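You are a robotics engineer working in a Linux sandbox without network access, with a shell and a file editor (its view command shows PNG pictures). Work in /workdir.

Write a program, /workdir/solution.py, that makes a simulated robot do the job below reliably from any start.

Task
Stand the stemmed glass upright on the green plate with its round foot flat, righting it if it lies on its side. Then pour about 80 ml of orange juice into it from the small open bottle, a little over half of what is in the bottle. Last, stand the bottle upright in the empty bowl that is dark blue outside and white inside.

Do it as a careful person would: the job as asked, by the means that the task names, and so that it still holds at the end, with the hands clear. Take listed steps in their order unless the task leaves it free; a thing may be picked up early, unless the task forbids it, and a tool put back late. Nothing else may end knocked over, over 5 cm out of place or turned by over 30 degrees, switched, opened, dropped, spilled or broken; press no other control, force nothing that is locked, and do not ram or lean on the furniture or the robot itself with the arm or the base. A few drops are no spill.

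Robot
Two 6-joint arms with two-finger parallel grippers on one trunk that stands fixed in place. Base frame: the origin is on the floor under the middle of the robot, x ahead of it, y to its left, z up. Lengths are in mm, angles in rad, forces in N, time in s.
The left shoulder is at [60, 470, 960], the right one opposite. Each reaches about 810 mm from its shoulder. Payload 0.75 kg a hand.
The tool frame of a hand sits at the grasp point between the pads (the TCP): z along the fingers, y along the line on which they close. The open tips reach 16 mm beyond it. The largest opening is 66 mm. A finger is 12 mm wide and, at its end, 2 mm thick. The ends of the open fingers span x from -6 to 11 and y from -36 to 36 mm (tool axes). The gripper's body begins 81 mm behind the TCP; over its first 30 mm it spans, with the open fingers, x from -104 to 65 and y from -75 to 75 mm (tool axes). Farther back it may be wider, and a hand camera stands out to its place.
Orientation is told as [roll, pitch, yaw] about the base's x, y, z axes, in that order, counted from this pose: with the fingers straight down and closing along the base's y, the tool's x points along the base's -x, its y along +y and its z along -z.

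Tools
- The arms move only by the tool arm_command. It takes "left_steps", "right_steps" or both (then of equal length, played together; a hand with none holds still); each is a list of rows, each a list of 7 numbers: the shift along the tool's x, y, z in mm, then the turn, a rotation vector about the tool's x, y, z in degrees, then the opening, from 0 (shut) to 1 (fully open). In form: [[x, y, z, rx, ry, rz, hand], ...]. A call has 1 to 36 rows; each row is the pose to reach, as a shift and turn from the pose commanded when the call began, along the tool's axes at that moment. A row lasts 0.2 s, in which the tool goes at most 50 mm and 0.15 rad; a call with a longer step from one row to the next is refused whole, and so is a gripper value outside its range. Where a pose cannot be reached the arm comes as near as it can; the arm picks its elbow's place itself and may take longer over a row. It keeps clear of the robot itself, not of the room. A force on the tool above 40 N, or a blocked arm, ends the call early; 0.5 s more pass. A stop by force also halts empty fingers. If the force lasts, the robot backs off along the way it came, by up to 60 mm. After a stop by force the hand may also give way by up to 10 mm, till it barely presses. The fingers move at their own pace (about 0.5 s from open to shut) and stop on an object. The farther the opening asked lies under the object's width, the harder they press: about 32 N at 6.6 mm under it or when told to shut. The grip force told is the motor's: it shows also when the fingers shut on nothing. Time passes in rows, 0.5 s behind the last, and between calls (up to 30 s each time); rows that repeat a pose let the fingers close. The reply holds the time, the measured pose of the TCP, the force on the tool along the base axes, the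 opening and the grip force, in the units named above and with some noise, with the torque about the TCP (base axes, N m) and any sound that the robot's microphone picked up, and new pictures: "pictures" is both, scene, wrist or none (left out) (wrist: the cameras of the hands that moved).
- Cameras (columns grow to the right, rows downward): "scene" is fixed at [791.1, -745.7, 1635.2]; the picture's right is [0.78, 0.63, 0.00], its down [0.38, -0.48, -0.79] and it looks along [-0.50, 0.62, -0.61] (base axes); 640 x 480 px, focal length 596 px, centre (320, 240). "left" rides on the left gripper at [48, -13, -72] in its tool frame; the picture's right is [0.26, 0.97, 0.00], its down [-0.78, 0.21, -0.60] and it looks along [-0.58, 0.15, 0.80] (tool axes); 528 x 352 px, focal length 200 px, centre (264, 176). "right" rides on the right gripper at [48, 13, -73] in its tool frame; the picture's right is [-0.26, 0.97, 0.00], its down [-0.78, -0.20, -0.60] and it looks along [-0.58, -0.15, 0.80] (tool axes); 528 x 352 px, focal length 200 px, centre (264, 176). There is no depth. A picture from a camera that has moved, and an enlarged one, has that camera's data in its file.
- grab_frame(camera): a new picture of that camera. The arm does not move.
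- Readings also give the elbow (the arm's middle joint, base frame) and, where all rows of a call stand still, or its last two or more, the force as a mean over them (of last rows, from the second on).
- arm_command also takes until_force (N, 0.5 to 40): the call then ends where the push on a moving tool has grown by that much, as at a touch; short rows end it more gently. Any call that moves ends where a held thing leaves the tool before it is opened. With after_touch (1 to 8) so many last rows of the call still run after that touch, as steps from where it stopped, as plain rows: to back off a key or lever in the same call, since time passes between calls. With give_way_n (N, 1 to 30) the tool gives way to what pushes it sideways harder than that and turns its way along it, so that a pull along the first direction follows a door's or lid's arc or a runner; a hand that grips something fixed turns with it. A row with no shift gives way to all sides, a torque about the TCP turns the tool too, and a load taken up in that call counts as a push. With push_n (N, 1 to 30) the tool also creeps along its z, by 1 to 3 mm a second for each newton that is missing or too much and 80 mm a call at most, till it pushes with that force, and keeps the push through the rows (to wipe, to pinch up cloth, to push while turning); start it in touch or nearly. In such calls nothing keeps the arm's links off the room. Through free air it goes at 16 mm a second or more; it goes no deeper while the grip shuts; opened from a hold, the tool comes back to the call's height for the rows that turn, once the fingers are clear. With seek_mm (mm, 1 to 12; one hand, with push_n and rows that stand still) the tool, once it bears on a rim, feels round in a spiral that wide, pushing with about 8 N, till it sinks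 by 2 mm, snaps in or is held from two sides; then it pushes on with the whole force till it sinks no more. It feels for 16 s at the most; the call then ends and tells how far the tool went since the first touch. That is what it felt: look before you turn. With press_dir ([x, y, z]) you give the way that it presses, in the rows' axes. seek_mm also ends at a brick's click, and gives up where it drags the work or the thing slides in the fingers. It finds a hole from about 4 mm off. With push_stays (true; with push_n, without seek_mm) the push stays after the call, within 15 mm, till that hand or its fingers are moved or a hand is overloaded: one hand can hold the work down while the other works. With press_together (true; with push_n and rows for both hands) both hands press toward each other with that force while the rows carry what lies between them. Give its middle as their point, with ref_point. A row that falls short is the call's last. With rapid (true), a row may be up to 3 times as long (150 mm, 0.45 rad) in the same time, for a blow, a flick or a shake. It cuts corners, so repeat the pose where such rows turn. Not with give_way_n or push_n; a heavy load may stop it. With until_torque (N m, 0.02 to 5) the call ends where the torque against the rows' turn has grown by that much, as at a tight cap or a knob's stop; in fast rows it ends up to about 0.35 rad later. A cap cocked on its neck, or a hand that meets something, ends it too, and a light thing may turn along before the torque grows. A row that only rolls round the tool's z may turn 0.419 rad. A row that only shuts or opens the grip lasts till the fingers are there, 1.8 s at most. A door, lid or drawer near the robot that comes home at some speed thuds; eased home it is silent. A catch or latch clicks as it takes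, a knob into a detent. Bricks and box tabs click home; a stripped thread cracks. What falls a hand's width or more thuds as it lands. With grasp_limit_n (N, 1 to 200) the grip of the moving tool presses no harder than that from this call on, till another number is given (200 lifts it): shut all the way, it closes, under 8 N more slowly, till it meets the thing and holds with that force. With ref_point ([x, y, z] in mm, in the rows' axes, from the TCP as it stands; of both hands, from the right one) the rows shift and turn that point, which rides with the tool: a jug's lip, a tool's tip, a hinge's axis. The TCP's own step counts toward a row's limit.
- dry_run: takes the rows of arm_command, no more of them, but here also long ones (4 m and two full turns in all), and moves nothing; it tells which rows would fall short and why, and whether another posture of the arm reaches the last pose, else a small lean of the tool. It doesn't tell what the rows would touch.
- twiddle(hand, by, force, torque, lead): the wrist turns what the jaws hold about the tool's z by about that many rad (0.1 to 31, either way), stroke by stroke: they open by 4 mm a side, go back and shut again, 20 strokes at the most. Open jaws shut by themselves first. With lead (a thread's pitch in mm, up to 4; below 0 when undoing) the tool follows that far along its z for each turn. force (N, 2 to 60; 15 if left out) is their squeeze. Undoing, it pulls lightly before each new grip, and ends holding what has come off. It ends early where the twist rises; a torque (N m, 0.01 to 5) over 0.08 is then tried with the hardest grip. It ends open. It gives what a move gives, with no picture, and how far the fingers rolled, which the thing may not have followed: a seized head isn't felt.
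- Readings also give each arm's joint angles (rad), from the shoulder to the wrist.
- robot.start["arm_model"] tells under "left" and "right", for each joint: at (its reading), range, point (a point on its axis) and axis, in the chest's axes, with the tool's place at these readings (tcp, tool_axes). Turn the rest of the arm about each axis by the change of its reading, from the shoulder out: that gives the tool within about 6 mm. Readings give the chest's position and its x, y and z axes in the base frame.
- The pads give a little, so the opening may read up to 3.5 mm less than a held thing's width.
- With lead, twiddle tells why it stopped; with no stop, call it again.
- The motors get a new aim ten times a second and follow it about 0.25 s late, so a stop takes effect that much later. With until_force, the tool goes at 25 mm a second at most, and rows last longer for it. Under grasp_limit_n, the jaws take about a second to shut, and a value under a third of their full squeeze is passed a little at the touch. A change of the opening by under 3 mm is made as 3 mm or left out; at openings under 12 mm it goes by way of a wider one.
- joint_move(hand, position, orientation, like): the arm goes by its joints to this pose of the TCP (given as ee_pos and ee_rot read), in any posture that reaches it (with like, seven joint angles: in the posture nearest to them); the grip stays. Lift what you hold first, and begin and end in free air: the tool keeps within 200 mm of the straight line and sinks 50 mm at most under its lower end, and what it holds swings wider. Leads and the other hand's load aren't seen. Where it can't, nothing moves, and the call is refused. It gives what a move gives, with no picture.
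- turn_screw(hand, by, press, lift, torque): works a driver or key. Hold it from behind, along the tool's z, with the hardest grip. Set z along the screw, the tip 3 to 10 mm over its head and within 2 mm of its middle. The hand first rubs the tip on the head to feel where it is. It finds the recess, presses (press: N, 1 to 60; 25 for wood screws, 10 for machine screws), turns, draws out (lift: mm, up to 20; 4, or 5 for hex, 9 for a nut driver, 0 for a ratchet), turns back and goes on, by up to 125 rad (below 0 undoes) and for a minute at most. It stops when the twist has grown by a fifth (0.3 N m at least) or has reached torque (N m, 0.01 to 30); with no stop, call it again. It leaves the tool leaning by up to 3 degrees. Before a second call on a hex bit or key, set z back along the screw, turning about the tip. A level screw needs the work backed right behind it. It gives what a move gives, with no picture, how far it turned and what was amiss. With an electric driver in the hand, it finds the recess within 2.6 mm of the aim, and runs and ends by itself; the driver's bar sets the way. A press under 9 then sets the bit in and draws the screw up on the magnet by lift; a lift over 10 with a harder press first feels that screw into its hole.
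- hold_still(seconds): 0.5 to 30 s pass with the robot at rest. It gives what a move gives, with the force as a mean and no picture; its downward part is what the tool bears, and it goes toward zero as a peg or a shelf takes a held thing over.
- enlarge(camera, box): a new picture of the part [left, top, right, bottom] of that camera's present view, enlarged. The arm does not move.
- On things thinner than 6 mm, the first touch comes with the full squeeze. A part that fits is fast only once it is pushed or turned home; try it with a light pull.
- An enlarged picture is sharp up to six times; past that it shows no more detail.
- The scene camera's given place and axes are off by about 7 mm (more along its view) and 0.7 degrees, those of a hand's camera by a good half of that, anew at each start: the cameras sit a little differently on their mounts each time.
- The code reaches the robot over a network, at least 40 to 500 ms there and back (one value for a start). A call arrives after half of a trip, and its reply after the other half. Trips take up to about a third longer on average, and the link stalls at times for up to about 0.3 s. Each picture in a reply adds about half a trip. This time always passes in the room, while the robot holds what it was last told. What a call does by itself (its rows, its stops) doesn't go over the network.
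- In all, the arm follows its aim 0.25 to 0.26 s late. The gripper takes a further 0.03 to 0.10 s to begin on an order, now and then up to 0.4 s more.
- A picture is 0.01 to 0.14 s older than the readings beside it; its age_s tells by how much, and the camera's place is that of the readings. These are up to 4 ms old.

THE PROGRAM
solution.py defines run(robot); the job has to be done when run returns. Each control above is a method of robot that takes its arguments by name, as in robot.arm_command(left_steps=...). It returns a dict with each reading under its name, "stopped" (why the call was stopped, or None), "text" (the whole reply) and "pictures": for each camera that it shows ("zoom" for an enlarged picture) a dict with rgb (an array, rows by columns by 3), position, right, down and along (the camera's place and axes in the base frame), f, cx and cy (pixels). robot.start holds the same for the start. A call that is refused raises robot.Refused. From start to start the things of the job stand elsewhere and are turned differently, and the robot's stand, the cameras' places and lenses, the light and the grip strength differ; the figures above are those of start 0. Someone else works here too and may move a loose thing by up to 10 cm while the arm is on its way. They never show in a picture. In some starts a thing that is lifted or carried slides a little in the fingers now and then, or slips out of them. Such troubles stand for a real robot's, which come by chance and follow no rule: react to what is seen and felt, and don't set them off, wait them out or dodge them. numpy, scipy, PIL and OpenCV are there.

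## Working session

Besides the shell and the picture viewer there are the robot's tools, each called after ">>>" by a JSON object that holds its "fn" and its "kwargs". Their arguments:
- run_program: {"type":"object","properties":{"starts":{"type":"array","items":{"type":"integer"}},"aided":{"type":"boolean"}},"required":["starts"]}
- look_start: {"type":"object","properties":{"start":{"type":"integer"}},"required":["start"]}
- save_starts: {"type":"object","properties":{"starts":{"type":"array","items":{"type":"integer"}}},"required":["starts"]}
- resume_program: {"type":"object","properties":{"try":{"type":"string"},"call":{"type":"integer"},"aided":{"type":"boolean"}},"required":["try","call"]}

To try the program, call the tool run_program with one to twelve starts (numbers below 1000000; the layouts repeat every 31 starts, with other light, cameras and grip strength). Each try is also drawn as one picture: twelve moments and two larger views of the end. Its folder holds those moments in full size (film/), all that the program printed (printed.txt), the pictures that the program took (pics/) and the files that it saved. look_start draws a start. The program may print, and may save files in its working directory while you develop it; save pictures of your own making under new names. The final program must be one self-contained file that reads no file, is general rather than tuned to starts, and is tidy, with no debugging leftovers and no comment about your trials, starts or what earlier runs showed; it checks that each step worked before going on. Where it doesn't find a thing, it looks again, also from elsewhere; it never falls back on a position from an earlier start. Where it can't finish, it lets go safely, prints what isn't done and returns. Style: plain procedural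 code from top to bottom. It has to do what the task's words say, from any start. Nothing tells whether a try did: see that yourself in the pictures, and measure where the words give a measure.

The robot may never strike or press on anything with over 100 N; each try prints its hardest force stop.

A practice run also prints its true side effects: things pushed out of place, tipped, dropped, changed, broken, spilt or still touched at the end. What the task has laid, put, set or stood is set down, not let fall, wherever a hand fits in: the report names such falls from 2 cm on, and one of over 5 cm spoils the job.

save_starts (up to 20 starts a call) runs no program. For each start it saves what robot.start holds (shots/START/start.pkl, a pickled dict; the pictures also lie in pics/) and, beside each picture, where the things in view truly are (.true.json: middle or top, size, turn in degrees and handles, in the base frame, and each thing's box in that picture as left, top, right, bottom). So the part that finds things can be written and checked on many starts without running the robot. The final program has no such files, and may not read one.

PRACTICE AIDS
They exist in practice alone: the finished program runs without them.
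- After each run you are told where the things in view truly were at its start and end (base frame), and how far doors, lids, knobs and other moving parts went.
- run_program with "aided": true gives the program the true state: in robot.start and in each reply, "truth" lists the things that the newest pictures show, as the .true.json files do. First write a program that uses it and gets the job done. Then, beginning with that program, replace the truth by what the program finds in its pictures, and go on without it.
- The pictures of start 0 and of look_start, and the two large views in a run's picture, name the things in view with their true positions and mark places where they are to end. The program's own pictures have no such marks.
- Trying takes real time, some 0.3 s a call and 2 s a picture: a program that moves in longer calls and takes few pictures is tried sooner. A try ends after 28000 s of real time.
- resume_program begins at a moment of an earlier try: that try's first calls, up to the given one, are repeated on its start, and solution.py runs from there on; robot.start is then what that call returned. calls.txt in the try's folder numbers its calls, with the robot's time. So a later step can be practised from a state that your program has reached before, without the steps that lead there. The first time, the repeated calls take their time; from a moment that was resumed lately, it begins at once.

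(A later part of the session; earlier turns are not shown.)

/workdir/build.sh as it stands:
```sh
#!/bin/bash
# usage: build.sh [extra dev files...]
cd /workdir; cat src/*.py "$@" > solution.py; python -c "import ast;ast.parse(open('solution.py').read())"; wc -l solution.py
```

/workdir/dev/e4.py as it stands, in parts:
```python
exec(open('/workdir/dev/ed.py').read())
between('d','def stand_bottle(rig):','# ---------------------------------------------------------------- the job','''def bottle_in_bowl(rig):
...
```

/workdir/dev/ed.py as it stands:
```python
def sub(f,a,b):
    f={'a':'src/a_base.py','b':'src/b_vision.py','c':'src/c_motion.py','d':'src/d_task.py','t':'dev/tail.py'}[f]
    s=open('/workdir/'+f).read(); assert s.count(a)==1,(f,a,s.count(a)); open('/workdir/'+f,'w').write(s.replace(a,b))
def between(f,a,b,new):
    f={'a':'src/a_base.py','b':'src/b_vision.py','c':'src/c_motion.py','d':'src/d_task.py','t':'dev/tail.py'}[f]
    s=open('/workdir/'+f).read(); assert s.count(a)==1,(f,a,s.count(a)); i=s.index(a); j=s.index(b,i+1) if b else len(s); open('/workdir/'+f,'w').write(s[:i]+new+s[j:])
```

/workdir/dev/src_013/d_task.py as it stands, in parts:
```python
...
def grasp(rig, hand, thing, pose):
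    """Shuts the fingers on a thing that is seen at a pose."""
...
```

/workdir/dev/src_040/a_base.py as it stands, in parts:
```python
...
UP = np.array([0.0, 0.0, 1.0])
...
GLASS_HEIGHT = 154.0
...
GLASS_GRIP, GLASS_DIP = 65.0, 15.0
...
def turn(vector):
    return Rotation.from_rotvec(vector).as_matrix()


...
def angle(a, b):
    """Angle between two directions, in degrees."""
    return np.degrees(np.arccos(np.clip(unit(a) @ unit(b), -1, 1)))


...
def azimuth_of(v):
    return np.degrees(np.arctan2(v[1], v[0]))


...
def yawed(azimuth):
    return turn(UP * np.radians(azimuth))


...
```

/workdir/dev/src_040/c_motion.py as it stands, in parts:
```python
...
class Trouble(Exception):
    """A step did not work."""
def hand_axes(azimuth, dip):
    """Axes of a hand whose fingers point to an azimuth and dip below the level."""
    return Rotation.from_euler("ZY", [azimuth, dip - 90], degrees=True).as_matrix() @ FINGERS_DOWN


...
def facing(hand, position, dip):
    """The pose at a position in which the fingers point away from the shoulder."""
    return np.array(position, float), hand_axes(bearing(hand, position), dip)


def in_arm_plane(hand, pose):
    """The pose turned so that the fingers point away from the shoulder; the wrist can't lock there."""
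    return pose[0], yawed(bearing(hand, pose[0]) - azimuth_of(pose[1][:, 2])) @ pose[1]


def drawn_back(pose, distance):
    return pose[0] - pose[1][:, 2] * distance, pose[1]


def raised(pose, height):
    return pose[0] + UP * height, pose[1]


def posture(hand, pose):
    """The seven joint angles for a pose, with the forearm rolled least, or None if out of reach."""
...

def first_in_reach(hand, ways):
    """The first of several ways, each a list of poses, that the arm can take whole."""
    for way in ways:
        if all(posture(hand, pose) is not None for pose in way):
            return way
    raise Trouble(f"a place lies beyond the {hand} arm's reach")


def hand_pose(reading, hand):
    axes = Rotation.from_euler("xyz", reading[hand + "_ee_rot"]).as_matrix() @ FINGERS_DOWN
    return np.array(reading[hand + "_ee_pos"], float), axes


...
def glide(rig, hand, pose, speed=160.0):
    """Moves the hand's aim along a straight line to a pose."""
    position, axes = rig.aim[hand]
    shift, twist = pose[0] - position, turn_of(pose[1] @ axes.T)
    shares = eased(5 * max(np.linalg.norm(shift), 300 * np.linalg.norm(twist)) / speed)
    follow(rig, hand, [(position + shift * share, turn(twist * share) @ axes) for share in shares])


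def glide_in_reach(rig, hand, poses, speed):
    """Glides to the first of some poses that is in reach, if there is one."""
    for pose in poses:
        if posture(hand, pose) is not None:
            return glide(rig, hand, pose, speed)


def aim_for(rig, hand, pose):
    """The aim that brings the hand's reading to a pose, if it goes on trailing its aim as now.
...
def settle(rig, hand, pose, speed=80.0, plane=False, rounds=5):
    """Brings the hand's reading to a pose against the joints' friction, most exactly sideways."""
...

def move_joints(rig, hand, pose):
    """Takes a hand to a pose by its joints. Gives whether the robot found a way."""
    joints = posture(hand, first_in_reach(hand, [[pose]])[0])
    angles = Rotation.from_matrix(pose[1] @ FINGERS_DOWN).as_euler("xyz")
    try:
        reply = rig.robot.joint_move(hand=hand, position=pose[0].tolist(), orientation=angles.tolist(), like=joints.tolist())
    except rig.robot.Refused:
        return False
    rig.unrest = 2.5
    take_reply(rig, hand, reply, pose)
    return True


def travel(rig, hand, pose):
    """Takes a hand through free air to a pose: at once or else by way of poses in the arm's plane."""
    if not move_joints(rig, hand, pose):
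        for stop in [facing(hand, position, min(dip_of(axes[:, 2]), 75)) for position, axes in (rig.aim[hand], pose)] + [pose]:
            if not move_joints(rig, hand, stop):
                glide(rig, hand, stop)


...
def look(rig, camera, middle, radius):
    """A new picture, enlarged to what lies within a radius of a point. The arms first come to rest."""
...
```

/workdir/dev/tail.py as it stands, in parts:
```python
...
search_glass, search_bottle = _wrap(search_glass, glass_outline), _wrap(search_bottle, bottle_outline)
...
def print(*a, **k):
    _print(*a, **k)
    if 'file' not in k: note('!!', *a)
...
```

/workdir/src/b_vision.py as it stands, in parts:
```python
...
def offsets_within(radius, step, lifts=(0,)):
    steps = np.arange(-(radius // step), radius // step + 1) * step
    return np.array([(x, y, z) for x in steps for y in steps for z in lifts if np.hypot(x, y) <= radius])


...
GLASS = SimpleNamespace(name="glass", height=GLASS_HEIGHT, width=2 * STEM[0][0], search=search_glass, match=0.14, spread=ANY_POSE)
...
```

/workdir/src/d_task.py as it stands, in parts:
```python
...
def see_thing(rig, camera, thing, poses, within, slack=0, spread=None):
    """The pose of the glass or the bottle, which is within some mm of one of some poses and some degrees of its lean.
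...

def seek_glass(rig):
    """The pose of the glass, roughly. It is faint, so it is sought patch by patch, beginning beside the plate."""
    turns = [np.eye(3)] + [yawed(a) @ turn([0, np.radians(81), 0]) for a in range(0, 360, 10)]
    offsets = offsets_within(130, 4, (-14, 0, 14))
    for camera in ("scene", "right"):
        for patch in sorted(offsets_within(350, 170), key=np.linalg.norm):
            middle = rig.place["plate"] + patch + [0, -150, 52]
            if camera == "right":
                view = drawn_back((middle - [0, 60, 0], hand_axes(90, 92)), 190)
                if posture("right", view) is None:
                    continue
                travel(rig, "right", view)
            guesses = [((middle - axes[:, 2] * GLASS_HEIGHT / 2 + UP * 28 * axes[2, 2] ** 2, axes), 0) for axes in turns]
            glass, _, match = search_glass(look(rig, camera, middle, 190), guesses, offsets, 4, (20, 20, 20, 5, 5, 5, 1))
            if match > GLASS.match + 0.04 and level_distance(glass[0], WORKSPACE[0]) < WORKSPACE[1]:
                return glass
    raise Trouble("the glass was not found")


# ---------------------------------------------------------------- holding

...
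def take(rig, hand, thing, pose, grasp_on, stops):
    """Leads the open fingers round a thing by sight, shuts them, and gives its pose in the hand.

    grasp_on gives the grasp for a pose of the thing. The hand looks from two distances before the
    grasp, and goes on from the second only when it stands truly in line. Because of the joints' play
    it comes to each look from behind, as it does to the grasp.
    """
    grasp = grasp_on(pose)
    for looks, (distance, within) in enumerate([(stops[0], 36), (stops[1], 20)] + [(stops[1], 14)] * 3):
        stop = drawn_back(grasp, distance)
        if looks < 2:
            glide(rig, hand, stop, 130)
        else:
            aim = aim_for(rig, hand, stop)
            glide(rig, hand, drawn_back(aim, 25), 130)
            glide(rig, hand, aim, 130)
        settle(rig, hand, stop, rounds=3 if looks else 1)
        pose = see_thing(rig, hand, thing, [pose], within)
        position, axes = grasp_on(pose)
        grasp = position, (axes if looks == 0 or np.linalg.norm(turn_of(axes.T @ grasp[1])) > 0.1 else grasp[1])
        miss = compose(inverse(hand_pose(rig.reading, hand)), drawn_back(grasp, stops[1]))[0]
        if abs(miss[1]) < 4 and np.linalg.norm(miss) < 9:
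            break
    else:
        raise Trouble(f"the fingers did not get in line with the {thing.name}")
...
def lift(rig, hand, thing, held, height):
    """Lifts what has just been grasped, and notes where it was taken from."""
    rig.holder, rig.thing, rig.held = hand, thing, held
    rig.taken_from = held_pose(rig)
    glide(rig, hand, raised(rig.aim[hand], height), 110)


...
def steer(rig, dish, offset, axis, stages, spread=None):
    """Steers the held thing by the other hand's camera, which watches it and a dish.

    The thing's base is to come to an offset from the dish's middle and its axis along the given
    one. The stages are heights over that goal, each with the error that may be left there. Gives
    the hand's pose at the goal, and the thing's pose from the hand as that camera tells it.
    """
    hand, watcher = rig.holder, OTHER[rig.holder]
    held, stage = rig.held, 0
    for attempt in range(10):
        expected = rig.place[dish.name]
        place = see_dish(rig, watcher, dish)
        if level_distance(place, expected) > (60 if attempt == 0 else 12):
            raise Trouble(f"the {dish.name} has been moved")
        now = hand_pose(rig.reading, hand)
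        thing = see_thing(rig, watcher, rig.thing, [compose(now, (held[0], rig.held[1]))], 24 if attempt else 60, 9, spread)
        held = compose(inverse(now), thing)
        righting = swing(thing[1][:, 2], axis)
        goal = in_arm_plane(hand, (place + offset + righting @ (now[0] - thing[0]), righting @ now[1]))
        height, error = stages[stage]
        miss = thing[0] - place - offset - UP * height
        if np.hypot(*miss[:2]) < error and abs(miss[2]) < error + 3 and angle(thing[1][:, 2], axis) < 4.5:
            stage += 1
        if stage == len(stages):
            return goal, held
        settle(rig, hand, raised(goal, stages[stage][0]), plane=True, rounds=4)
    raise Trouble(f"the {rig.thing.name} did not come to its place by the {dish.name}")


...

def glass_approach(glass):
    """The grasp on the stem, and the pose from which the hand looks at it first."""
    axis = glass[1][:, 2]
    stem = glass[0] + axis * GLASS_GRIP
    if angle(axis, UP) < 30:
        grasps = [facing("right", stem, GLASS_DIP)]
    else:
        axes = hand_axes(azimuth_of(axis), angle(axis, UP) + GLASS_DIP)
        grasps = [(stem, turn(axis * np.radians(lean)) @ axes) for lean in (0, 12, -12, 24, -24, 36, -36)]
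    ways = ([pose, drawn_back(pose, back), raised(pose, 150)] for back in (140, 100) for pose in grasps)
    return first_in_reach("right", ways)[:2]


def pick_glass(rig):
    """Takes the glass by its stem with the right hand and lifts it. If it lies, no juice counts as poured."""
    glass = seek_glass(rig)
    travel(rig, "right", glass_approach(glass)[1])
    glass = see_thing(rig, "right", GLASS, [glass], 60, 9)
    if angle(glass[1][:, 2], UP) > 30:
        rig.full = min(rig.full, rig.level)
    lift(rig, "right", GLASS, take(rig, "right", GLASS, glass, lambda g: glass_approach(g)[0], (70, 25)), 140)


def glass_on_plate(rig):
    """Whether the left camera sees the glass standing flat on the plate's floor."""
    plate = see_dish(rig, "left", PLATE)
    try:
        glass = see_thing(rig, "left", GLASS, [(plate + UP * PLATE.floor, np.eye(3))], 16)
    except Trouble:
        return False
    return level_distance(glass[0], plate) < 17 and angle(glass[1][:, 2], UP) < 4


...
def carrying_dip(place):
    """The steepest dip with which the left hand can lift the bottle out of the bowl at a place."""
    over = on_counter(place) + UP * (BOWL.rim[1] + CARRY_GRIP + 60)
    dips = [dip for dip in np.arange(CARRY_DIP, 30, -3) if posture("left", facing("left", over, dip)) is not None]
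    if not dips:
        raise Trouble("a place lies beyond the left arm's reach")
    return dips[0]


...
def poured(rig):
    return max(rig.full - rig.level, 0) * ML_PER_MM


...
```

```bash
cd /workdir && python - <<'E'
exec(open('/workdir/dev/ed.py').read())
sub('c','''def move_joints(rig, hand, pose):''','''def run_up(rig, hand, aim, shift):
    """Comes to an aim from a given side. Where the hand truly ends depends on that, as the joints have play."""
    glide(rig, hand, (aim[0] + shift, aim[1]), 130)
    glide(rig, hand, aim, 130)


def move_joints(rig, hand, pose):''')
sub('d','''            aim = aim_for(rig, hand, stop)
            glide(rig, hand, drawn_back(aim, 25), 130)
            glide(rig, hand, aim, 130)
''','''            run_up(rig, hand, aim_for(rig, hand, stop), -25 * stop[1][:, 2])
''')
sub('d','''    grasp, and goes on from the second only when it stands truly in line. Because of the joints' play
    it comes to each look from behind, as it does to the grasp.
''','''    grasp, and goes on from the second only when it stands truly in line. It comes to each look from
    behind, as it does to the grasp.
''')
sub('d','''        settle(rig, hand, raised(goal, stages[stage][0]), plane=True, rounds=4)
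''','''        stop = raised(goal, stages[stage][0])
        if stop[0][2] > now[0][2] - 15:
            run_up(rig, hand, in_arm_plane(hand, aim_for(rig, hand, stop)), 25 * UP)
        settle(rig, hand, stop, plane=True, rounds=4)
''')
sub('d','''    one. The stages are heights over that goal, each with the error that may be left there. Gives
    the hand's pose at the goal, and the thing's pose from the hand as that camera tells it.
''','''    one. The stages are heights over that goal, each with the error that may be left there; the hand
    comes to them from above. Gives the hand's pose at the goal, and the thing's pose from the hand
    as that camera tells it.
''')
between('d','def seek_glass(rig):','# ---------------------------------------------------------------- holding','')
between('d','def glass_approach(glass):','def pick_glass','''def glass_approaches(glass):
    """The ways to take the glass, best first: the grasp on the stem, the pose of the first look, the lifted pose."""
    axis = glass[1][:, 2]
    stem = glass[0] + axis * GLASS_GRIP
    if angle(axis, UP) < 30:
        grasps = [facing("right", stem, GLASS_DIP)]
    else:
        axes = hand_axes(azimuth_of(axis), angle(axis, UP) + GLASS_DIP)
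        grasps = [(stem, turn(axis * np.radians(lean)) @ axes) for lean in (0, 12, -12, 24, -24, 36, -36)]
    return [[pose, drawn_back(pose, back), raised(pose, 150)] for back in (140, 100) for pose in grasps]


def seek_glass(rig):
    """The pose of the glass, roughly. It is faint, so it is sought patch by patch, beginning beside the plate."""
    turns = [np.eye(3)] + [yawed(a) @ turn([0, np.radians(81), 0]) for a in range(0, 360, 10)]
    offsets = offsets_within(130, 4, (-14, 0, 14))
    for camera in ("scene", "right") if rig.troubles % 3 < 2 else ("right", "scene"):
        best, most = None, GLASS.match + 0.04
        for patch in sorted(offsets_within(350, 170), key=np.linalg.norm):
            middle = rig.place["plate"] + patch + [0, -150, 52]
            if camera == "right":
                view = drawn_back((middle - [0, 60, 0], hand_axes(90, 92)), 190)
                if not in_reach("right", [view]):
                    continue
                travel(rig, "right", view)
            guesses = [((middle - axes[:, 2] * GLASS_HEIGHT / 2 + UP * 28 * axes[2, 2] ** 2, axes), 0) for axes in turns]
            glass, _, match = search_glass(look(rig, camera, middle, 190), guesses, offsets, 4, (20, 20, 20, 5, 5, 5, 1))
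            if match > most and any(in_reach("right", way) for way in glass_approaches(glass)):
                best, most = glass, match
            if most > 2 * GLASS.match:
                break
        if best is not None:
            return best
    raise Trouble("the glass was not found within reach")


''')
between('d','def pick_glass(rig):','def glass_on_plate','''def pick_glass(rig):
    """Takes the glass by its stem with the right hand and lifts it. If it lies, no juice counts as poured."""
    def grasp_on(pose):
        return first_in_reach("right", glass_approaches(pose))[0]

    glass = seek_glass(rig)
    travel(rig, "right", first_in_reach("right", glass_approaches(glass))[1])
    glass = see_thing(rig, "right", GLASS, [glass], 60, 9)
    if angle(glass[1][:, 2], UP) > 30:
        rig.full = min(rig.full, rig.level)
    lift(rig, "right", GLASS, take(rig, "right", GLASS, glass, grasp_on, (70, 25)), 140)


''')
between('c','def first_in_reach(hand, ways):','def hand_pose','''def in_reach(hand, poses):
    return all(posture(hand, pose) is not None for pose in poses)


def first_in_reach(hand, ways):
    """The first of several ways, each a list of poses, that the arm can take whole."""
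    for way in ways:
        if in_reach(hand, way):
            return way
    raise Trouble(f"a place lies beyond the {hand} arm's reach")


''')
sub('c','''        if posture(hand, pose) is not None:
            return glide''','''        if in_reach(hand, [pose]):
            return glide''')
sub('d','''if posture("left", facing("left", over, dip)) is not None]''','''if in_reach("left", [facing("left", over, dip)])]''')
E
./build.sh dev/tail.py; grep -n "WORKSPACE" src/*.py | cut -c1-170; for r in runs/043_*; do echo -n "${r#runs/043_} "; grep -E "POURED|SLIDE True|!!|HELD glass|REFUSED" $r/dbg.txt | awk '/POURED/{printf "%s(%s) ",$2,$4; next} /SLIDE/{printf "S "; next} /HELD/{printf "[dip %s lean %s] ", $(NF-2), $NF; next} END{print ""}' | cut -c1-260; done
```

```text
1469 solution.py
src/a_base.py:18:WORKSPACE = (np.array([450.0, 0.0, COUNTER]), 520.0)       # middle and radius of what the hands reach of the counter
src/d_task.py:70:    found = find("scene", look(rig, "scene", *WORKSPACE))
src/d_task.py:74:            found = find(hand, look(rig, hand, *WORKSPACE))
src/d_task.py:84:        return find_dish(picture, dish, *WORKSPACE, 2 if camera == "scene" else 5)
src/d_task.py:107:        colour, offsets = orangeness(picture), offsets_within(WORKSPACE[1], 6)
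src/d_task.py:108:        guess = ((WORKSPACE[0], np.eye(3)), rig.level)
start147946 [dip 14.5 lean 0.0] 0.0(70.4) S 0.0(70.2) 0.0(70.2) 33.0(53.0) 66.4(35.6) 81.4(27.8) 
start265804 [dip 16.0 lean 0.0] 0.0(71.4) 0.0(72.0) 15.7(63.2) 55.3(42.6) 73.0(33.4) 74.5(32.6) 78.0(30.8) S 
start37459 [dip 16.9 lean 0.0] 0.0(71.0) 0.0(71.0) 41.1(49.6) 66.8(36.2) 78.7(30.0) 
start492752 [dip 13.0 lean 0.0] 0.0(70.6) 0.0(70.6) 41.1(49.2) S 41.9(48.8) 70.7(33.8) 81.0(28.4) 
start509 [dip 13.1 lean 0.0] S 0.0(71.4) 0.0(71.4) 43.8(48.6) 66.0(37.0) 78.3(30.6) 
start582926 [dip 17.5 lean 0.0] 0.0(70.8) 0.0(71.6) 27.6(56.4) 58.4(40.4) 73.7(32.4) S 74.9(31.8) 75.6(31.4) 76.8(30.8) 82.9(27.6) S 
start595807 [dip 14.4 lean 0.0] 0.0(71.4) 0.0(71.4) 51.1(44.8) 74.9(32.4) 82.9(28.2) 
start673368 [dip 9.2 lean 1.8] 0.0(70.0) 0.4(69.8) 41.5(48.4) 63.4(37.0) 77.2(29.8) 
start774326 [dip 16.3 lean 0.0] S 0.0(72.8) 0.4(72.6) 37.6(53.2) 68.4(37.2) 82.6(29.8) S 82.9(29.6) 
start805939 [dip 15.9 lean 0.0] S 0.0(71.4) 0.0(71.4) 35.7(52.8) 66.4(36.8) 81.0(29.2) 
start81907 
start834989 [dip 14.7 lean 0.0] 0.0(71.4) 1.5(70.6) 54.9(42.8) 72.2(33.8) 80.6(29.4) 
```

```bash
cd /workdir; python -c "
import random
random.seed(7)
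for r in (5,14,20,21,23,24,26,27,29,30,5,10): print(31*random.randint(2,32000)+r,end=', ')"
```

```text
329008, 962905, 153315, 401130, 661284, 49128, 73651, 834330, 544420, 95696, 371509, 592048, 
```

>>> {"fn": "run_program", "kwargs": {"starts": [329008,962905,153315,401130,661284,49128,73651,834330,544420,95696,371509,592048], "aided": false}}

```text
start 329008: the program ran to its end; ended at 360 s after 202 calls; force stops 0; side effects: none; picture: runs/044_start329008/film.png
truly, at the start (base frame, mm): coupe glass middle [481.0, -444.0, 948.0], turned -44.0 degrees; side plate middle [514.0, -257.0, 910.0], turned 53.0 degrees; juice bottle middle [374.0, 174.0, 964.0], turned -93.0 degrees; cereal bowl middle [515.0, 10.0, 934.0], turned -90.0 degrees; lid middle [480.0, -580.0, 1007.0], turned -90.0 degrees; tea tin middle [480.0, -580.0, 956.0], turned -90.0 degrees; tea towel middle [483.0, 720.0, 903.0], its own corners [[369.0, 553.0, 901.0], [374.0, 555.0, 903.0], [373.0, 562.0, 904.0], [373.0, 566.0, 906.0]], 27% lying open
truly, at the end (base frame, mm): coupe glass middle [516.0, -258.0, 983.0], turned -148.0 degrees; side plate middle [514.0, -257.0, 910.0], turned 53.0 degrees; juice bottle middle [518.0, 12.0, 972.0], turned -138.0 degrees; cereal bowl middle [515.0, 10.0, 934.0], turned -90.0 degrees; lid middle [480.0, -580.0, 1007.0], turned -90.0 degrees; bottle cap middle [570.0, 190.0, 908.0], turned -90.0 degrees
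truly, parts that move: spray rocker turns from 12 (shut) to 0 (open) degrees: 0 at the start, 0 to 0 on the way, 0 at the end; spray head slides from 0 (shut) to 150 (open) mm: -0 at the start, -0 to -0 on the way, -0 at the end; tap spout turns from -29 (shut) to 75 (open) degrees: -29.3 at the start, -29.3 to -29.3 on the way, -29.3 at the end; strainer knob slides from 0 (shut) to 4 (open) mm: 0 at the start, 0 to 0 on the way, 0 at the end
Done: the glass stands on the plate with about 78 ml in it, the bottle in the bowl.

start 962905: the program ran to its end; ended at 428 s after 253 calls; force stops 0; side effects: none; picture: runs/044_start962905/film.png
truly, at the start (base frame, mm): coupe glass middle [501.0, -350.0, 958.0], turned -23.0 degrees; side plate middle [510.0, -191.0, 910.0], turned -111.0 degrees; juice bottle middle [506.0, 319.0, 964.0], turned -28.0 degrees; cereal bowl middle [442.0, 140.0, 934.0], turned -32.0 degrees; lid middle [480.0, -480.0, 1007.0], turned -90.0 degrees; tea tin middle [480.0, -480.0, 956.0], turned -90.0 degrees; bottle cap middle [570.0, 290.0, 908.0], turned -90.0 degrees
truly, at the end (base frame, mm): coupe glass middle [511.0, -190.0, 983.0], turned -117.0 degrees; side plate middle [510.0, -191.0, 910.0], turned -110.0 degrees; juice bottle middle [441.0, 138.0, 972.0], turned -44.0 degrees; cereal bowl middle [442.0, 140.0, 934.0], turned -33.0 degrees; lid middle [480.0, -480.0, 1007.0], turned -90.0 degrees; tea tin middle [480.0, -480.0, 956.0], turned -90.0 degrees; bottle cap middle [570.0, 290.0, 908.0], turned -90.0 degrees
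truly, parts that move: spray rocker turns from 12 (shut) to 0 (open) degrees: 0 at the start, 0 to 0 on the way, 0 at the end; spray head slides from 0 (shut) to 150 (open) mm: -0 at the start, -0 to -0 on the way, -0 at the end; toaster browning dial turns from 0 (shut) to 250 (open) degrees: 100 at the start, 100 to 100 on the way, 100 at the end; top drawer slides from 0 (shut) to 475 (open) mm: 0 at the start, 0 to 0 on the way, 0 at the end; toaster cancel button slides from 0 (shut) to 2 (open) mm: -0 at the start, -0 to -0 on the way, -0 at the end
While standing the glass on the plate: the glass is not where it was.
Done: the glass stands on the plate with about 80 ml in it, the bottle in the bowl.

start 153315: the program ran to its end; ended at 334 s after 200 calls; force stops 0; side effects: none; picture: runs/044_start153315/film.png
truly, at the start (base frame, mm): coupe glass middle [421.0, -356.0, 951.0], turned -143.0 degrees; side plate middle [453.0, -261.0, 910.0], turned -72.0 degrees; juice bottle middle [348.0, 168.0, 964.0], turned -5.0 degrees; cereal bowl middle [508.0, 119.0, 934.0], turned -91.0 degrees; lid middle [430.0, -530.0, 1007.0], turned -90.0 degrees; tea tin middle [430.0, -530.0, 956.0], turned -90.0 degrees; tea towel middle [433.0, 770.0, 903.0], its own corners [[319.0, 603.0, 901.0], [324.0, 605.0, 903.0], [323.0, 612.0, 904.0], [323.0, 616.0, 906.0]], 27% lying open; slice of bread middle [666.0, 507.0, 926.0]; slice of bread middle [664.0, 510.0, 913.0]; bread plate middle [665.0, 510.0, 910.0], turned -90.0 degrees
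truly, at the end (base frame, mm): coupe glass middle [456.0, -262.0, 983.0], turned -166.0 degrees; side plate middle [453.0, -261.0, 910.0], turned -72.0 degrees; juice bottle middle [510.0, 117.0, 972.0], turned -35.0 degrees; cereal bowl middle [508.0, 119.0, 934.0], turned -91.0 degrees; lid middle [430.0, -530.0, 1007.0], turned -90.0 degrees; tea tin middle [430.0, -530.0, 956.0], turned -90.0 degrees
truly, parts that move: spray rocker turns from 12 (shut) to 0 (open) degrees: 0 at the start, 0 to 0 on the way, 0 at the end; spray head slides from 0 (shut) to 150 (open) mm: -0 at the start, -0 to -0 on the way, -0 at the end; toaster browning dial turns from 0 (shut) to 250 (open) degrees: 100 at the start, 100 to 100 on the way, 100 at the end; strainer knob slides from 0 (shut) to 4 (open) mm: 0 at the start, 0 to 0 on the way, 0 at the end
Done: the glass stands on the plate with about 80 ml in it, the bottle in the bowl.

start 401130: the program ran to its end; ended at 445 s after 236 calls; force stops 0; side effects: none; picture: runs/044_start401130/film.png
truly, at the start (base frame, mm): coupe glass middle [481.0, -440.0, 957.0], turned -108.0 degrees; side plate middle [437.0, -279.0, 910.0], turned 13.0 degrees; juice bottle middle [410.0, 170.0, 964.0], turned 162.0 degrees; cereal bowl middle [515.0, 10.0, 934.0], turned -90.0 degrees; lid middle [480.0, -580.0, 1007.0], turned -90.0 degrees; tea tin middle [480.0, -580.0, 956.0], turned -90.0 degrees; tea towel middle [483.0, 720.0, 903.0], its own corners [[369.0, 553.0, 901.0], [374.0, 555.0, 903.0], [373.0, 562.0, 904.0], [373.0, 566.0, 906.0]], 27% lying open
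truly, at the end (base frame, mm): coupe glass middle [440.0, -281.0, 983.0], turned -163.0 degrees; side plate middle [437.0, -279.0, 910.0], turned 13.0 degrees; juice bottle middle [516.0, 10.0, 972.0], turned 133.0 degrees; cereal bowl middle [515.0, 10.0, 934.0], turned -90.0 degrees; lid middle [480.0, -580.0, 1007.0], turned -90.0 degrees; bottle cap middle [570.0, 190.0, 908.0], turned -90.0 degrees; tea tin middle [480.0, -580.0, 956.0], turned -90.0 degrees
truly, parts that move: spray rocker turns from 12 (shut) to 0 (open) degrees: 0 at the start, 0 to 0 on the way, 0 at the end; spray head slides from 0 (shut) to 150 (open) mm: -0 at the start, -0 to -0 on the way, -0 at the end; pause button slides from 3 (shut) to 0 (open) mm: -0 at the start, -0 to -0 on the way, -0 at the end; strainer knob slides from 0 (shut) to 4 (open) mm: 0 at the start, 0 to 0 on the way, 0 at the end
Done: the glass stands on the plate with about 81 ml in it, the bottle in the bowl.

start 661284: the program ran to its end; ended at 456 s after 235 calls; force stops 0; side effects: none; picture: runs/044_start661284/film.png
truly, at the start (base frame, mm): coupe glass middle [430.0, -394.0, 957.0], turned -72.0 degrees; side plate middle [474.0, -238.0, 910.0], turned -71.0 degrees; juice bottle middle [471.0, 180.0, 964.0], turned -175.0 degrees; cereal bowl middle [365.0, 42.0, 934.0], turned -83.0 degrees; lid middle [430.0, -530.0, 1007.0], turned -90.0 degrees; tea tin middle [430.0, -530.0, 956.0], turned -90.0 degrees; bottle cap middle [520.0, 240.0, 908.0], turned -90.0 degrees; tea towel middle [433.0, 770.0, 903.0], its own corners [[319.0, 603.0, 901.0], [324.0, 605.0, 903.0], [323.0, 612.0, 904.0], [323.0, 616.0, 906.0]], 27% lying open; slice of bread middle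 [666.0, 507.0, 926.0]; slice of bread middle [664.0, 510.0, 913.0]; bread plate middle [665.0, 510.0, 910.0], turned -90.0 degrees; sponge middle [675.0, -522.0, 914.0]
truly, at the end (base frame, mm): coupe glass middle [475.0, -237.0, 983.0], turned -141.0 degrees; side plate middle [474.0, -238.0, 910.0], turned -71.0 degrees; juice bottle middle [367.0, 44.0, 972.0], turned 124.0 degrees; cereal bowl middle [365.0, 42.0, 934.0], turned -83.0 degrees; lid middle [430.0, -530.0, 1007.0], turned -90.0 degrees; bottle cap middle [520.0, 240.0, 908.0], turned -90.0 degrees; tea tin middle [430.0, -530.0, 956.0], turned -90.0 degrees
truly, parts that move: spray rocker turns from 12 (shut) to 0 (open) degrees: 0 at the start, 0 to 0 on the way, 0 at the end; spray head slides from 0 (shut) to 150 (open) mm: -0 at the start, -0 to -0 on the way, -0 at the end; toaster browning dial turns from 0 (shut) to 250 (open) degrees: 100 at the start, 100 to 100 on the way, 100 at the end
Done: the glass stands on the plate with about 79 ml in it, the bottle in the bowl.

start 49128: the program ran to its end; ended at 409 s after 245 calls; force stops 0; side effects: none; picture: runs/044_start49128/film.png
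truly, at the start (base frame, mm): coupe glass middle [524.0, -362.0, 952.0], turned -116.0 degrees; side plate middle [522.0, -250.0, 910.0], turned 133.0 degrees; juice bottle middle [478.0, 195.0, 964.0], turned -38.0 degrees; cereal bowl middle [478.0, -11.0, 934.0], turned -6.0 degrees; lid middle [530.0, -530.0, 1007.0], turned -90.0 degrees; tea tin middle [530.0, -530.0, 956.0], turned -90.0 degrees
truly, at the end (base frame, mm): coupe glass middle [525.0, -252.0, 983.0], turned -154.0 degrees; side plate middle [522.0, -250.0, 910.0], turned 133.0 degrees; juice bottle middle [477.0, -13.0, 972.0], turned -46.0 degrees; cereal bowl middle [478.0, -11.0, 934.0], turned -6.0 degrees; lid middle [530.0, -530.0, 1007.0], turned -90.0 degrees
truly, parts that move: spray rocker turns from 12 (shut) to 0 (open) degrees: 0 at the start, 0 to 0 on the way, 0 at the end; spray head slides from 0 (shut) to 150 (open) mm: -0 at the start, -0 to -0 on the way, -0 at the end
Done: the glass stands on the plate with about 84 ml in it, the bottle in the bowl.

start 73651: the program ran to its end; ended at 655 s after 322 calls; force stops 0; side effects: none; picture: runs/044_start73651/film.png
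truly, at the start (base frame, mm): coupe glass middle [473.0, -342.0, 956.0], turned -133.0 degrees; side plate middle [467.0, -166.0, 910.0], turned -24.0 degrees; juice bottle middle [476.0, 267.0, 964.0], turned 129.0 degrees; cereal bowl middle [496.0, 122.0, 934.0], turned -176.0 degrees; lid middle [480.0, -480.0, 1007.0], turned -90.0 degrees; tea tin middle [480.0, -480.0, 956.0], turned -90.0 degrees; bottle cap middle [570.0, 290.0, 908.0], turned -90.0 degrees
truly, at the end (base frame, mm): coupe glass middle [468.0, -165.0, 983.0], turned -169.0 degrees; side plate middle [467.0, -166.0, 910.0], turned -24.0 degrees; juice bottle middle [495.0, 119.0, 972.0], turned 141.0 degrees; cereal bowl middle [496.0, 122.0, 934.0], turned -176.0 degrees; lid middle [479.0, -480.0, 1007.0], turned -89.0 degrees; tea tin middle [479.0, -480.0, 956.0], turned -89.0 degrees; bottle cap middle [570.0, 290.0, 908.0], turned -90.0 degrees
truly, parts that move: spray rocker turns from 12 (shut) to 0 (open) degrees: 0 at the start, 0 to 0 on the way, 0 at the end; spray head slides from 0 (shut) to 150 (open) mm: -0 at the start, -0 to -0 on the way, -0 at the end; toaster browning dial turns from 0 (shut) to 250 (open) degrees: 100 at the start, 100 to 100 on the way, 100 at the end; top drawer slides from 0 (shut) to 475 (open) mm: 0 at the start, 0 to 0 on the way, 0 at the end
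While standing the glass on the plate: the glass has pivoted too far in the fingers.
While pouring the juice: the left arm did not get through: stopped in row 8 (left hand): the held thing left the tool; the commanded pose is now the measured one.
While drawing back, the left arm did not get through: stopped in row 5 (left hand): the held thing left the tool; the commanded pose is now the measured one.
While pouring the juice: the bottle has slipped out.
Done: the glass stands on the plate with about 79 ml in it, the bottle in the bowl.

start 834330: the program ran to its end; ended at 474 s after 258 calls; force stops 0; side effects: none; picture: runs/044_start834330/film.png
truly, at the start (base frame, mm): coupe glass middle [417.0, -382.0, 948.0], turned -160.0 degrees; side plate middle [410.0, -180.0, 910.0], turned -10.0 degrees; juice bottle middle [411.0, 209.0, 964.0], turned -40.0 degrees; cereal bowl middle [425.0, 48.0, 934.0], turned 164.0 degrees; lid middle [430.0, -530.0, 1007.0], turned -90.0 degrees; tea tin middle [430.0, -530.0, 956.0], turned -90.0 degrees; bottle cap middle [520.0, 240.0, 908.0], turned -90.0 degrees; tea towel middle [433.0, 770.0, 903.0], its own corners [[319.0, 603.0, 901.0], [324.0, 605.0, 903.0], [323.0, 612.0, 904.0], [323.0, 616.0, 906.0]], 27% lying open; slice of bread middle [666.0, 507.0, 926.0]; slice of bread middle [664.0, 510.0, 913.0]; bread plate middle [665.0, 510.0, 910.0], turned -90.0 degrees
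truly, at the end (base frame, mm): coupe glass middle [412.0, -180.0, 983.0], turned -142.0 degrees; side plate middle [410.0, -180.0, 910.0], turned -10.0 degrees; juice bottle middle [425.0, 46.0, 973.0], turned -51.0 degrees; cereal bowl middle [425.0, 48.0, 934.0], turned 164.0 degrees; lid middle [430.0, -530.0, 1007.0], turned -90.0 degrees; bottle cap middle [520.0, 240.0, 908.0], turned -90.0 degrees; tea tin middle [430.0, -530.0, 956.0], turned -90.0 degrees
truly, parts that move: spray rocker turns from 12 (shut) to 0 (open) degrees: 0 at the start, 0 to 0 on the way, 0 at the end; pause button slides from 3 (shut) to 0 (open) mm: -0 at the start, -0 to -0 on the way, -0 at the end; spray head slides from 0 (shut) to 150 (open) mm: -0 at the start, -0 to -0 on the way, -0 at the end; toaster browning dial turns from 0 (shut) to 250 (open) degrees: 100 at the start, 100 to 100 on the way, 100 at the end
While standing the glass on the plate: the glass has pivoted too far in the fingers.
Done: the glass stands on the plate with about 83 ml in it, the bottle in the bowl.

start 544420: the program ran to its end; ended at 454 s after 230 calls; force stops 0; side effects: none; picture: runs/044_start544420/film.png
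truly, at the start (base frame, mm): coupe glass middle [477.0, -335.0, 948.0], turned -132.0 degrees; side plate middle [480.0, -149.0, 910.0], turned -91.0 degrees; juice bottle middle [463.0, 266.0, 964.0], turned 61.0 degrees; cereal bowl middle [538.0, 96.0, 934.0], turned 105.0 degrees; lid middle [480.0, -480.0, 1007.0], turned -90.0 degrees; tea tin middle [480.0, -480.0, 956.0], turned -90.0 degrees; bottle cap middle [570.0, 290.0, 908.0], turned -90.0 degrees
truly, at the end (base frame, mm): coupe glass middle [482.0, -150.0, 983.0], turned -149.0 degrees; side plate middle [480.0, -149.0, 910.0], turned -91.0 degrees; juice bottle middle [538.0, 94.0, 972.0], turned 56.0 degrees; cereal bowl middle [538.0, 96.0, 934.0], turned 105.0 degrees; lid middle [480.0, -480.0, 1007.0], turned -90.0 degrees; bottle cap middle [570.0, 290.0, 908.0], turned -90.0 degrees
truly, parts that move: spray rocker turns from 12 (shut) to 0 (open) degrees: 0 at the start, 0 to 0 on the way, 0 at the end; spray head slides from 0 (shut) to 150 (open) mm: -0 at the start, -0 to -0 on the way, -0 at the end; toaster browning dial turns from 0 (shut) to 250 (open) degrees: 100 at the start, 100 to 100 on the way, 100 at the end; top drawer slides from 0 (shut) to 475 (open) mm: 0 at the start, 0 to 0 on the way, 0 at the end; tap spout turns from -29 (shut) to 75 (open) degrees: -29.3 at the start, -29.3 to -29.3 on the way, -29.3 at the end; strainer knob slides from 0 (shut) to 4 (open) mm: 0 at the start, 0 to 0 on the way, 0 at the end
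Done: the glass stands on the plate with about 78 ml in it, the bottle in the bowl.

start 95696: the program ran to its end; ended at 447 s after 228 calls; force stops 0; side effects: none; picture: runs/044_start95696/film.png
truly, at the start (base frame, mm): coupe glass middle [467.0, -332.0, 948.0], turned -160.0 degrees; side plate middle [496.0, -109.0, 910.0], turned 0.0 degrees; juice bottle middle [395.0, 305.0, 964.0], turned -139.0 degrees; cereal bowl middle [467.0, 130.0, 934.0], turned -115.0 degrees; lid middle [480.0, -480.0, 1007.0], turned -90.0 degrees; tea tin middle [480.0, -480.0, 956.0], turned -90.0 degrees; bottle cap middle [570.0, 290.0, 908.0], turned -90.0 degrees
truly, at the end (base frame, mm): coupe glass middle [497.0, -109.0, 983.0], turned -158.0 degrees; side plate middle [496.0, -109.0, 910.0], turned 0.0 degrees; juice bottle middle [471.0, 128.0, 972.0], turned -128.0 degrees; cereal bowl middle [468.0, 130.0, 934.0], turned -116.0 degrees; lid middle [480.0, -480.0, 1007.0], turned -90.0 degrees; bottle cap middle [570.0, 290.0, 908.0], turned -90.0 degrees
truly, parts that move: spray rocker turns from 12 (shut) to 0 (open) degrees: 0 at the start, 0 to 0 on the way, 0 at the end; spray head slides from 0 (shut) to 150 (open) mm: -0 at the start, -0 to -0 on the way, -0 at the end; strainer knob slides from 0 (shut) to 4 (open) mm: 0 at the start, 0 to 0 on the way, 0 at the end; top drawer slides from 0 (shut) to 475 (open) mm: 0 at the start, 0 to 0 on the way, 0 at the end
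Done: the glass stands on the plate with about 80 ml in it, the bottle in the bowl.

start 371509: the program ran to its end; ended at 366 s after 210 calls; force stops 0; side effects: none; picture: runs/044_start371509/film.png
truly, at the start (base frame, mm): coupe glass middle [481.0, -444.0, 948.0], turned -44.0 degrees; side plate middle [514.0, -257.0, 910.0], turned 53.0 degrees; juice bottle middle [374.0, 174.0, 964.0], turned -93.0 degrees; cereal bowl middle [515.0, 10.0, 934.0], turned -90.0 degrees; lid middle [480.0, -580.0, 1007.0], turned -90.0 degrees; tea tin middle [480.0, -580.0, 956.0], turned -90.0 degrees; tea towel middle [483.0, 720.0, 903.0], its own corners [[369.0, 553.0, 901.0], [374.0, 555.0, 903.0], [373.0, 562.0, 904.0], [373.0, 566.0, 906.0]], 27% lying open
truly, at the end (base frame, mm): coupe glass middle [515.0, -259.0, 983.0], turned -148.0 degrees; side plate middle [514.0, -257.0, 910.0], turned 53.0 degrees; juice bottle middle [519.0, 11.0, 972.0], turned -136.0 degrees; cereal bowl middle [516.0, 10.0, 934.0], turned -89.0 degrees; lid middle [480.0, -580.0, 1007.0], turned -90.0 degrees; bottle cap middle [570.0, 190.0, 908.0], turned -90.0 degrees
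truly, parts that move: spray rocker turns from 12 (shut) to 0 (open) degrees: 0 at the start, 0 to 0 on the way, 0 at the end; pause button slides from 3 (shut) to 0 (open) mm: -0 at the start, -0 to -0 on the way, -0 at the end; spray head slides from 0 (shut) to 150 (open) mm: -0 at the start, -0 to -0 on the way, -0 at the end; strainer knob slides from 0 (shut) to 4 (open) mm: 0 at the start, 0 to 0 on the way, 0 at the end
Done: the glass stands on the plate with about 80 ml in it, the bottle in the bowl.

start 592048: the program ran to its end; ended at 708 s after 329 calls; force stops 0; side effects: none; picture: runs/044_start592048/film.png
truly, at the start (base frame, mm): coupe glass middle [534.0, -397.0, 957.0], turned -60.0 degrees; side plate middle [555.0, -237.0, 910.0], turned 23.0 degrees; juice bottle middle [497.0, 263.0, 964.0], turned 151.0 degrees; cereal bowl middle [528.0, 86.0, 934.0], turned 113.0 degrees; lid middle [530.0, -530.0, 1007.0], turned -90.0 degrees; tea tin middle [530.0, -530.0, 956.0], turned -90.0 degrees
truly, at the end (base frame, mm): coupe glass middle [559.0, -237.0, 983.0], turned -133.0 degrees; side plate middle [554.0, -236.0, 910.0], turned 24.0 degrees; juice bottle middle [528.0, 85.0, 972.0], turned 143.0 degrees; cereal bowl middle [528.0, 86.0, 934.0], turned 113.0 degrees; lid middle [530.0, -530.0, 1007.0], turned -90.0 degrees
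truly, parts that move: spray rocker turns from 12 (shut) to 0 (open) degrees: 0 at the start, 0 to 0 on the way, 0 at the end; spray head slides from 0 (shut) to 150 (open) mm: -0 at the start, -0 to -0 on the way, -0 at the end; top drawer slides from 0 (shut) to 475 (open) mm: 0 at the start, 0 to 0 on the way, 0 at the end; toaster browning dial turns from 0 (shut) to 250 (open) degrees: 100 at the start, 100 to 100 on the way, 100 at the end; pause button slides from 3 (shut) to 0 (open) mm: -0 at the start, -0 to -0 on the way, -0 at the end
While standing the glass on the plate: the glass has pivoted too far in the fingers.
Done: the glass stands on the plate with about 84 ml in it, the bottle in the bowl.
```

```bash
cd /workdir; grep -vE "^#.*(rest|travel)" runs/044_start73651/dbg.txt | cut -c1-215 | sed -E 's/ q4,5 [-0-9.]+ [-0-9.]+//; s/err (\[[^]]*\]) \[[^]]*\]/e \1/' | awk '/pick_bottle|seek_bottle/{f=1} f' | head -75
```

```text
   v25 seek_bottle<pick_bottle search bottle [464.7 279.2 903.4] tilt 0.1 az 20 yaw 38.2 level 69.8 m 0.73 (1.1s) 
#99 195.5 move_joints<pick_bottle l at [ 402.1  356.1 1080.5] e [-1.9 -0.6 -0.6] F [-1. -1.  5.] w 66.0 0.1  
   v26 pick_bottle<serve_juice search bottle [471.7 271.6 902.3] tilt 5.5 az -62 yaw 39.5 level 69.8 m 0.71 (1.0s) 
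#102 202.5 take<take_bottle l at [ 442.2  301.2 1049. ] e [-2.8  1.8 -4.5] F [-12.   4.  -4.] w 66.0 0.0  
#103 203.8 settle<take l at [ 445.3  299.  1052.9] e [-2.5  1.4 -5.1] F [-11.   4.  -3.] w 66.0 0.0  
   v27 take<take_bottle search bottle [470.5 270.3 899.9] tilt 5.1 az -38 yaw 37.6 level 69.8 m 0.64 (0.7s) 
#106 208.3 take<take_bottle l at [ 460.3  286.2 1017.3] e [-1.1 -0.1 -0.8] F [0. 0. 7.] w 66.0 0.0  
   v28 take<take_bottle search bottle [470.8 270.6 900.9] tilt 5.2 az -31 yaw 39.0 level 69.8 m 0.66 (0.6s) 
#109 213.4 settle<take l at [475.7 267.9 977.8] e [-2.4  0.8 -4.1] F [-3.  2.  4.] w 66.0 0.1  
#110 215.3 set_grip<set_grip l at [475.8 267.4 977.6] e [-2.3  0.3 -4.3] F [-6.  3.  2.] w 47.5 22.7  
#111 218.2 lift<pick_bottle l at [ 480.2  265.9 1060.9] e [  2.1  -1.2 -81. ] F [-0. -0. -1.] w 31.0 22.7 stopped in row 8 (left hand): the held thing left the tool; the commanded p
!! While pouring the juice: the left arm did not get through: stopped in row 8 (left hand): the held thing left the tool; the commanded pose is now the measured one.
#113 222.2 glide_in_reach<recover l at [ 483.1  264.8 1116.5] e [  2.9  -1.1 -33.5] F [-2.  0. -2.] w 0.0 13.4 stopped in row 5 (left hand): the held thing left the tool; the comman
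!! While drawing back, the left arm did not get through: stopped in row 5 (left hand): the held thing left the tool; the commanded pose is now the measured one.
#114 224.1 move_joints<pass_bottle l at [ 205.5   58.2 1112.4] e [  5.1  -3.2 -14.7] F [  8. -14.   5.] w 0.0 13.4  
!! While pouring the juice: the bottle has slipped out.
#116 227.8 withdraw<recover l at [ 202.2   58.6 1120.7] e [  1.8  -2.8 -14.4] F [-0.  0. -6.] w 66.0 0.0  
#117 231.2 glide_in_reach<withdraw l at [ 222.6  127.9 1237.6] e [  3.6  -4.  -10.8] F [-3.  1. -8.] w 66.0 0.0  
   v29 seek_bottle<pick_bottle search bottle [467.5 275.9 903.7] tilt 0.0 az 52 yaw 36.5 level 69.8 m 0.75 (1.1s) 
#121 237.2 move_joints<pick_bottle l at [ 406.6  354.5 1080.5] e [-2.4 -0.7 -0.6] F [-0.  0.  5.] w 66.0 0.0  
   v30 pick_bottle<serve_juice search bottle [476.8 267.9 903.3] tilt 2.3 az -89 yaw 46.3 level 69.8 m 0.73 (1.0s) 
#124 244.2 take<take_bottle l at [ 435.1  300.4 1044.7] e [-4.   2.4 -7. ] F [-10.   5.  -3.] w 66.0 0.0  
#125 245.5 settle<take l at [ 439.2  297.  1051.2] e [-3.9  1.3 -7.5] F [-10.   4.  -5.] w 66.0 0.0  
   v31 take<take_bottle search bottle [482.5 264.3 894.8] tilt 1.6 az -72 yaw 43.5 level 69.8 m 0.68 (0.8s) 
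#128 250.2 take<take_bottle l at [ 461.9  281.8 1007.8] e [-2.1  0.  -4. ] F [-4.  2.  4.] w 66.0 0.1  
#129 251.5 settle<take l at [ 462.8  281.3 1008.3] e [-3.3 -0.4 -7.4] F [-12.   2.  -4.] w 66.0 0.1  
#130 252.8 settle<take l at [ 464.7  281.9 1009.8] e [-2.6 -0.3 -9.4] F [-2.  0.  0.] w 66.0 0.0  
   v32 take<take_bottle search bottle [476.7 265.9 900.5] tilt 1.4 az -27 yaw 36.9 level 69.8 m 0.69 (0.7s) 
#133 257.3 run_up<take l at [ 455.8  300.2 1028.1] e [  0.1   0.6 -18.4] F [ 2. -3. -8.] w 66.0 0.0  
#134 258.7 run_up<take l at [ 464.5  289.2 1024.3] e [-0.   1.7 -2.2] F [1. 1. 6.] w 66.0 0.0  
#135 260.0 settle<take l at [ 462.3  286.9 1017. ] e [ 0.1  1.3 -2.5] F [0. 1. 6.] w 66.0 0.0  
   v33 take<take_bottle search bottle [478.9 264.7 900. ] tilt 1.3 az -50 yaw 37.4 level 69.8 m 0.74 (0.6s) 
#138 265.1 settle<take l at [477.3 265.1 975.3] e [-2.9  3.1 -7.6] F [-12.   5.  -0.] w 66.0 0.1  
#139 266.3 settle<take l at [481.5 262.5 981. ] e [-1.5  2.2 -6.6] F [-12.   5.  -2.] w 66.0 0.1  
#140 268.2 set_grip<set_grip l at [482.4 262.1 981.2] e [-0.6  1.8 -6.4] F [-1.  2.  4.] w 47.5 23.0  
#141 271.6 lift<pick_bottle l at [ 486.2  258.8 1129.2] e [  3.2  -1.5 -18.4] F [ -4.   2. -10.] w 47.5 22.8  
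#142 273.5 move_joints<pass_bottle l at [ 205.    55.  1113.3] e [  5.4  -3.5 -17.8] F [  9. -14.   5.] w 47.5 22.6  
#143 275.5 move_joints<pass_bottle r at [ 172.6  -71.  1059.4] e [ 0.4 -3.6 -6.6] F [ -2. -10.   2.] w 66.0 0.0  
   v34 pass_bottle<serve_juice search bottle [ 221.9   60.6 1034.1] tilt 5.0 az -43 yaw 73.7 level 69.8 m 1.07 (0.6s) 
#146 281.9 take<take_bottle r at [ 197.7  -26.  1060.6] e [-2.7 -2.9 -6.9] F [ -5. -11.  -0.] w 66.0 0.0  
#147 283.1 settle<take r at [ 200.6  -23.1 1066. ] e [-2.5 -3.  -8.5] F [ -4. -11.  -2.] w 66.0 0.1  
   v35 take<take_bottle search bottle [ 218.1   59.6 1035.8] tilt 5.1 az -42 yaw 75.0 level 69.8 m 0.99 (0.4s) 
#150 287.4 take<take_bottle r at [ 206.5    9.1 1062.4] e [-2.  -4.1 -7. ] F [ -5. -11.  -1.] w 66.0 0.0  
#151 288.7 settle<take r at [ 209.4   14.2 1068.8] e [-1.1 -3.  -7.6] F [ -5. -11.  -0.] w 66.0 0.1  
   v36 take<take_bottle search bottle [ 214.8   56.3 1032.5] tilt 4.7 az -42 yaw 75.9 level 69.8 m 0.93 (0.3s) 
#154 293.3 settle<take r at [ 218.8   53.7 1066.9] e [ 1.  -3.6 -6.8] F [ -2. -13.  -1.] w 66.0 0.1  
#155 294.6 settle<take r at [ 217.4   55.1 1065.9] e [ 1.6 -2.9 -7.2] F [-3. -8.  3.] w 66.0 0.0  
#156 296.5 set_grip<set_grip r at [ 216.6   55.8 1065.9] e [ 0.8 -2.2 -7.2] F [ -3. -13.   0.] w 47.5 22.8  
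#157 298.3 withdraw<pass_bottle l at [ 201.5   56.6 1123.9] e [  1.9  -1.9 -15.2] F [-1.  1. -7.] w 65.5 0.0  
#158 301.8 glide_in_reach<withdraw l at [ 223.3  125.7 1236.3] e [  4.8  -4.5 -15.2] F [-1. -2. -7.] w 65.5 0.2  
   v37 note_slide<note_slide search bottle [ 213.8   56.9 1030.7] tilt 4.6 az -18 yaw 74.4 level 72.1 m 0.88 (0.5s) 
   SLIDE False tcp in thing [ 0.7  0.  33.5] dip 1.6 -> seen [ 1.1  0.1 33.9] dip -0.0
#162 309.7 move_joints<pour r at [ 342.2 -151.6 1147.9] e [  2.8   6.  -12.1] F [ 9. 10. -1.] w 47.5 23.2  
#163 311.8 move_joints<watch l at [ 371.8   91.8 1178.5] e [-0.5  0.4 -6.5] F [-15.  12. -12.] w 65.5 0.2  
   v38 glass_on_plate<check_glass dish plate [ 461.8 -168.5  900.6] tilt 0.9 az 71 yaw 90.0 level 0.0 m 0.00 (0.4s) 
   v39 glass_on_plate<check_glass search glass [ 463.3 -169.6  906.9] tilt 0.3 az 33 yaw 0.1 level 69.8 m 0.39 (0.4s) 
   v40 steer<pour dish plate [ 461.6 -168.5  899.8] tilt 0.0 az -147 yaw 89.9 level 0.0 m 0.00 (0.4s) 
   v41 steer<pour search bottle [ 327.3 -148.7 1113.9] tilt 1.8 az 103 yaw 47.8 level 70.9 m 0.83 (1.8s) 
#169 322.5 settle<steer r at [ 352.1 -171.3 1107.8] e [ 0.9  0.4 -4.4] F [0. 0. 6.] w 47.5 22.8  
#170 323.8 settle<steer r at [ 354.7 -169.  1096.8] e [ 1.5 -0.5 -6.2] F [-2. -2.  4.] w 47.5 23.2  
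   v42 steer<pour dish plate [ 461.9 -168.3  900.3] tilt 0.0 az -141 yaw 90.0 level 0.0 m 0.00 (0.5s) 
   v43 steer<pour search bottle [ 338.2 -161.5 1063.7] tilt 0.8 az 42 yaw 45.7 level 71.2 m 0.70 (2.3s) 
   v44 measure_juice<measure_juice search bottle [ 338.  -161.  1063.8] tilt 0.9 az 36 yaw 45.5 level 71.1 m 0.70 (1.4s) 
   v45 measure_juice<measure_juice search bottle [ 338.  -161.  1063.8] tilt 0.9 az 36 yaw 45.5 level 71.0 m 0.70 (1.4s) 
   POURED 0.0 level 71.0 full 0.0 tcp in thing [ 0.7  0.  33.5] dip 1.6
   v46 note_slide<note_slide search bottle [ 352.  -170.6 1062.9] tilt 3.5 az 18 yaw 45.1 level 72.0 m 0.89 (0.4s) 
   SLIDE False tcp in thing [ 0.7  0.  33.5] dip 1.6 -> seen [ 1.1  0.2 33.8] dip 0.3
   v47 glass_on_plate<check_glass dish plate [ 461.8 -168.3  900.6] tilt 0.0 az 130 yaw 0.0 level 0.0 m 0.00 (0.5s) 
   v48 glass_on_plate<check_glass search glass [ 463.4 -169.4  907.1] tilt 0.3 az 34 yaw 0.1 level 71.0 m 0.40 (0.6s) 
#178 336.6 settle<pour r at [ 404.8 -109.8 1096. ] e [-2.4 -0.5 -9.8] F [-10.  -8.  -4.] w 47.5 22.5  
#179 337.9 settle<pour r at [ 408.7 -109.7 1100. ] e [-2.3 -0.3 -9.2] F [ -9. -10.  -4.] w 47.5 23.2  
#180 342.1 tip<pour r at [ 410.9 -110.3 1099.9] e [-0.1 -0.9 -9.3] F [-4. -5.  0.] w 47.5 23.2  
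#181 348.2 tip<pour r at [ 410.4 -109.1 1100.1] e [-0.6  0.3 -9.1] F [-6. -3. -2.] w 47.5 23.1  
#182 350.1 tip<pour r at [ 410.4 -108.8 1099.6] e [-0.6  0.6 -9.6] F [-6. -6. -1.] w 47.5 22.7  
#184 358.8 tip<pour r at [ 412.  -109.5 1099.4] e [ 1.  -0.1 -9.8] F [-2. -3.  2.] w 47.5 22.8  
```

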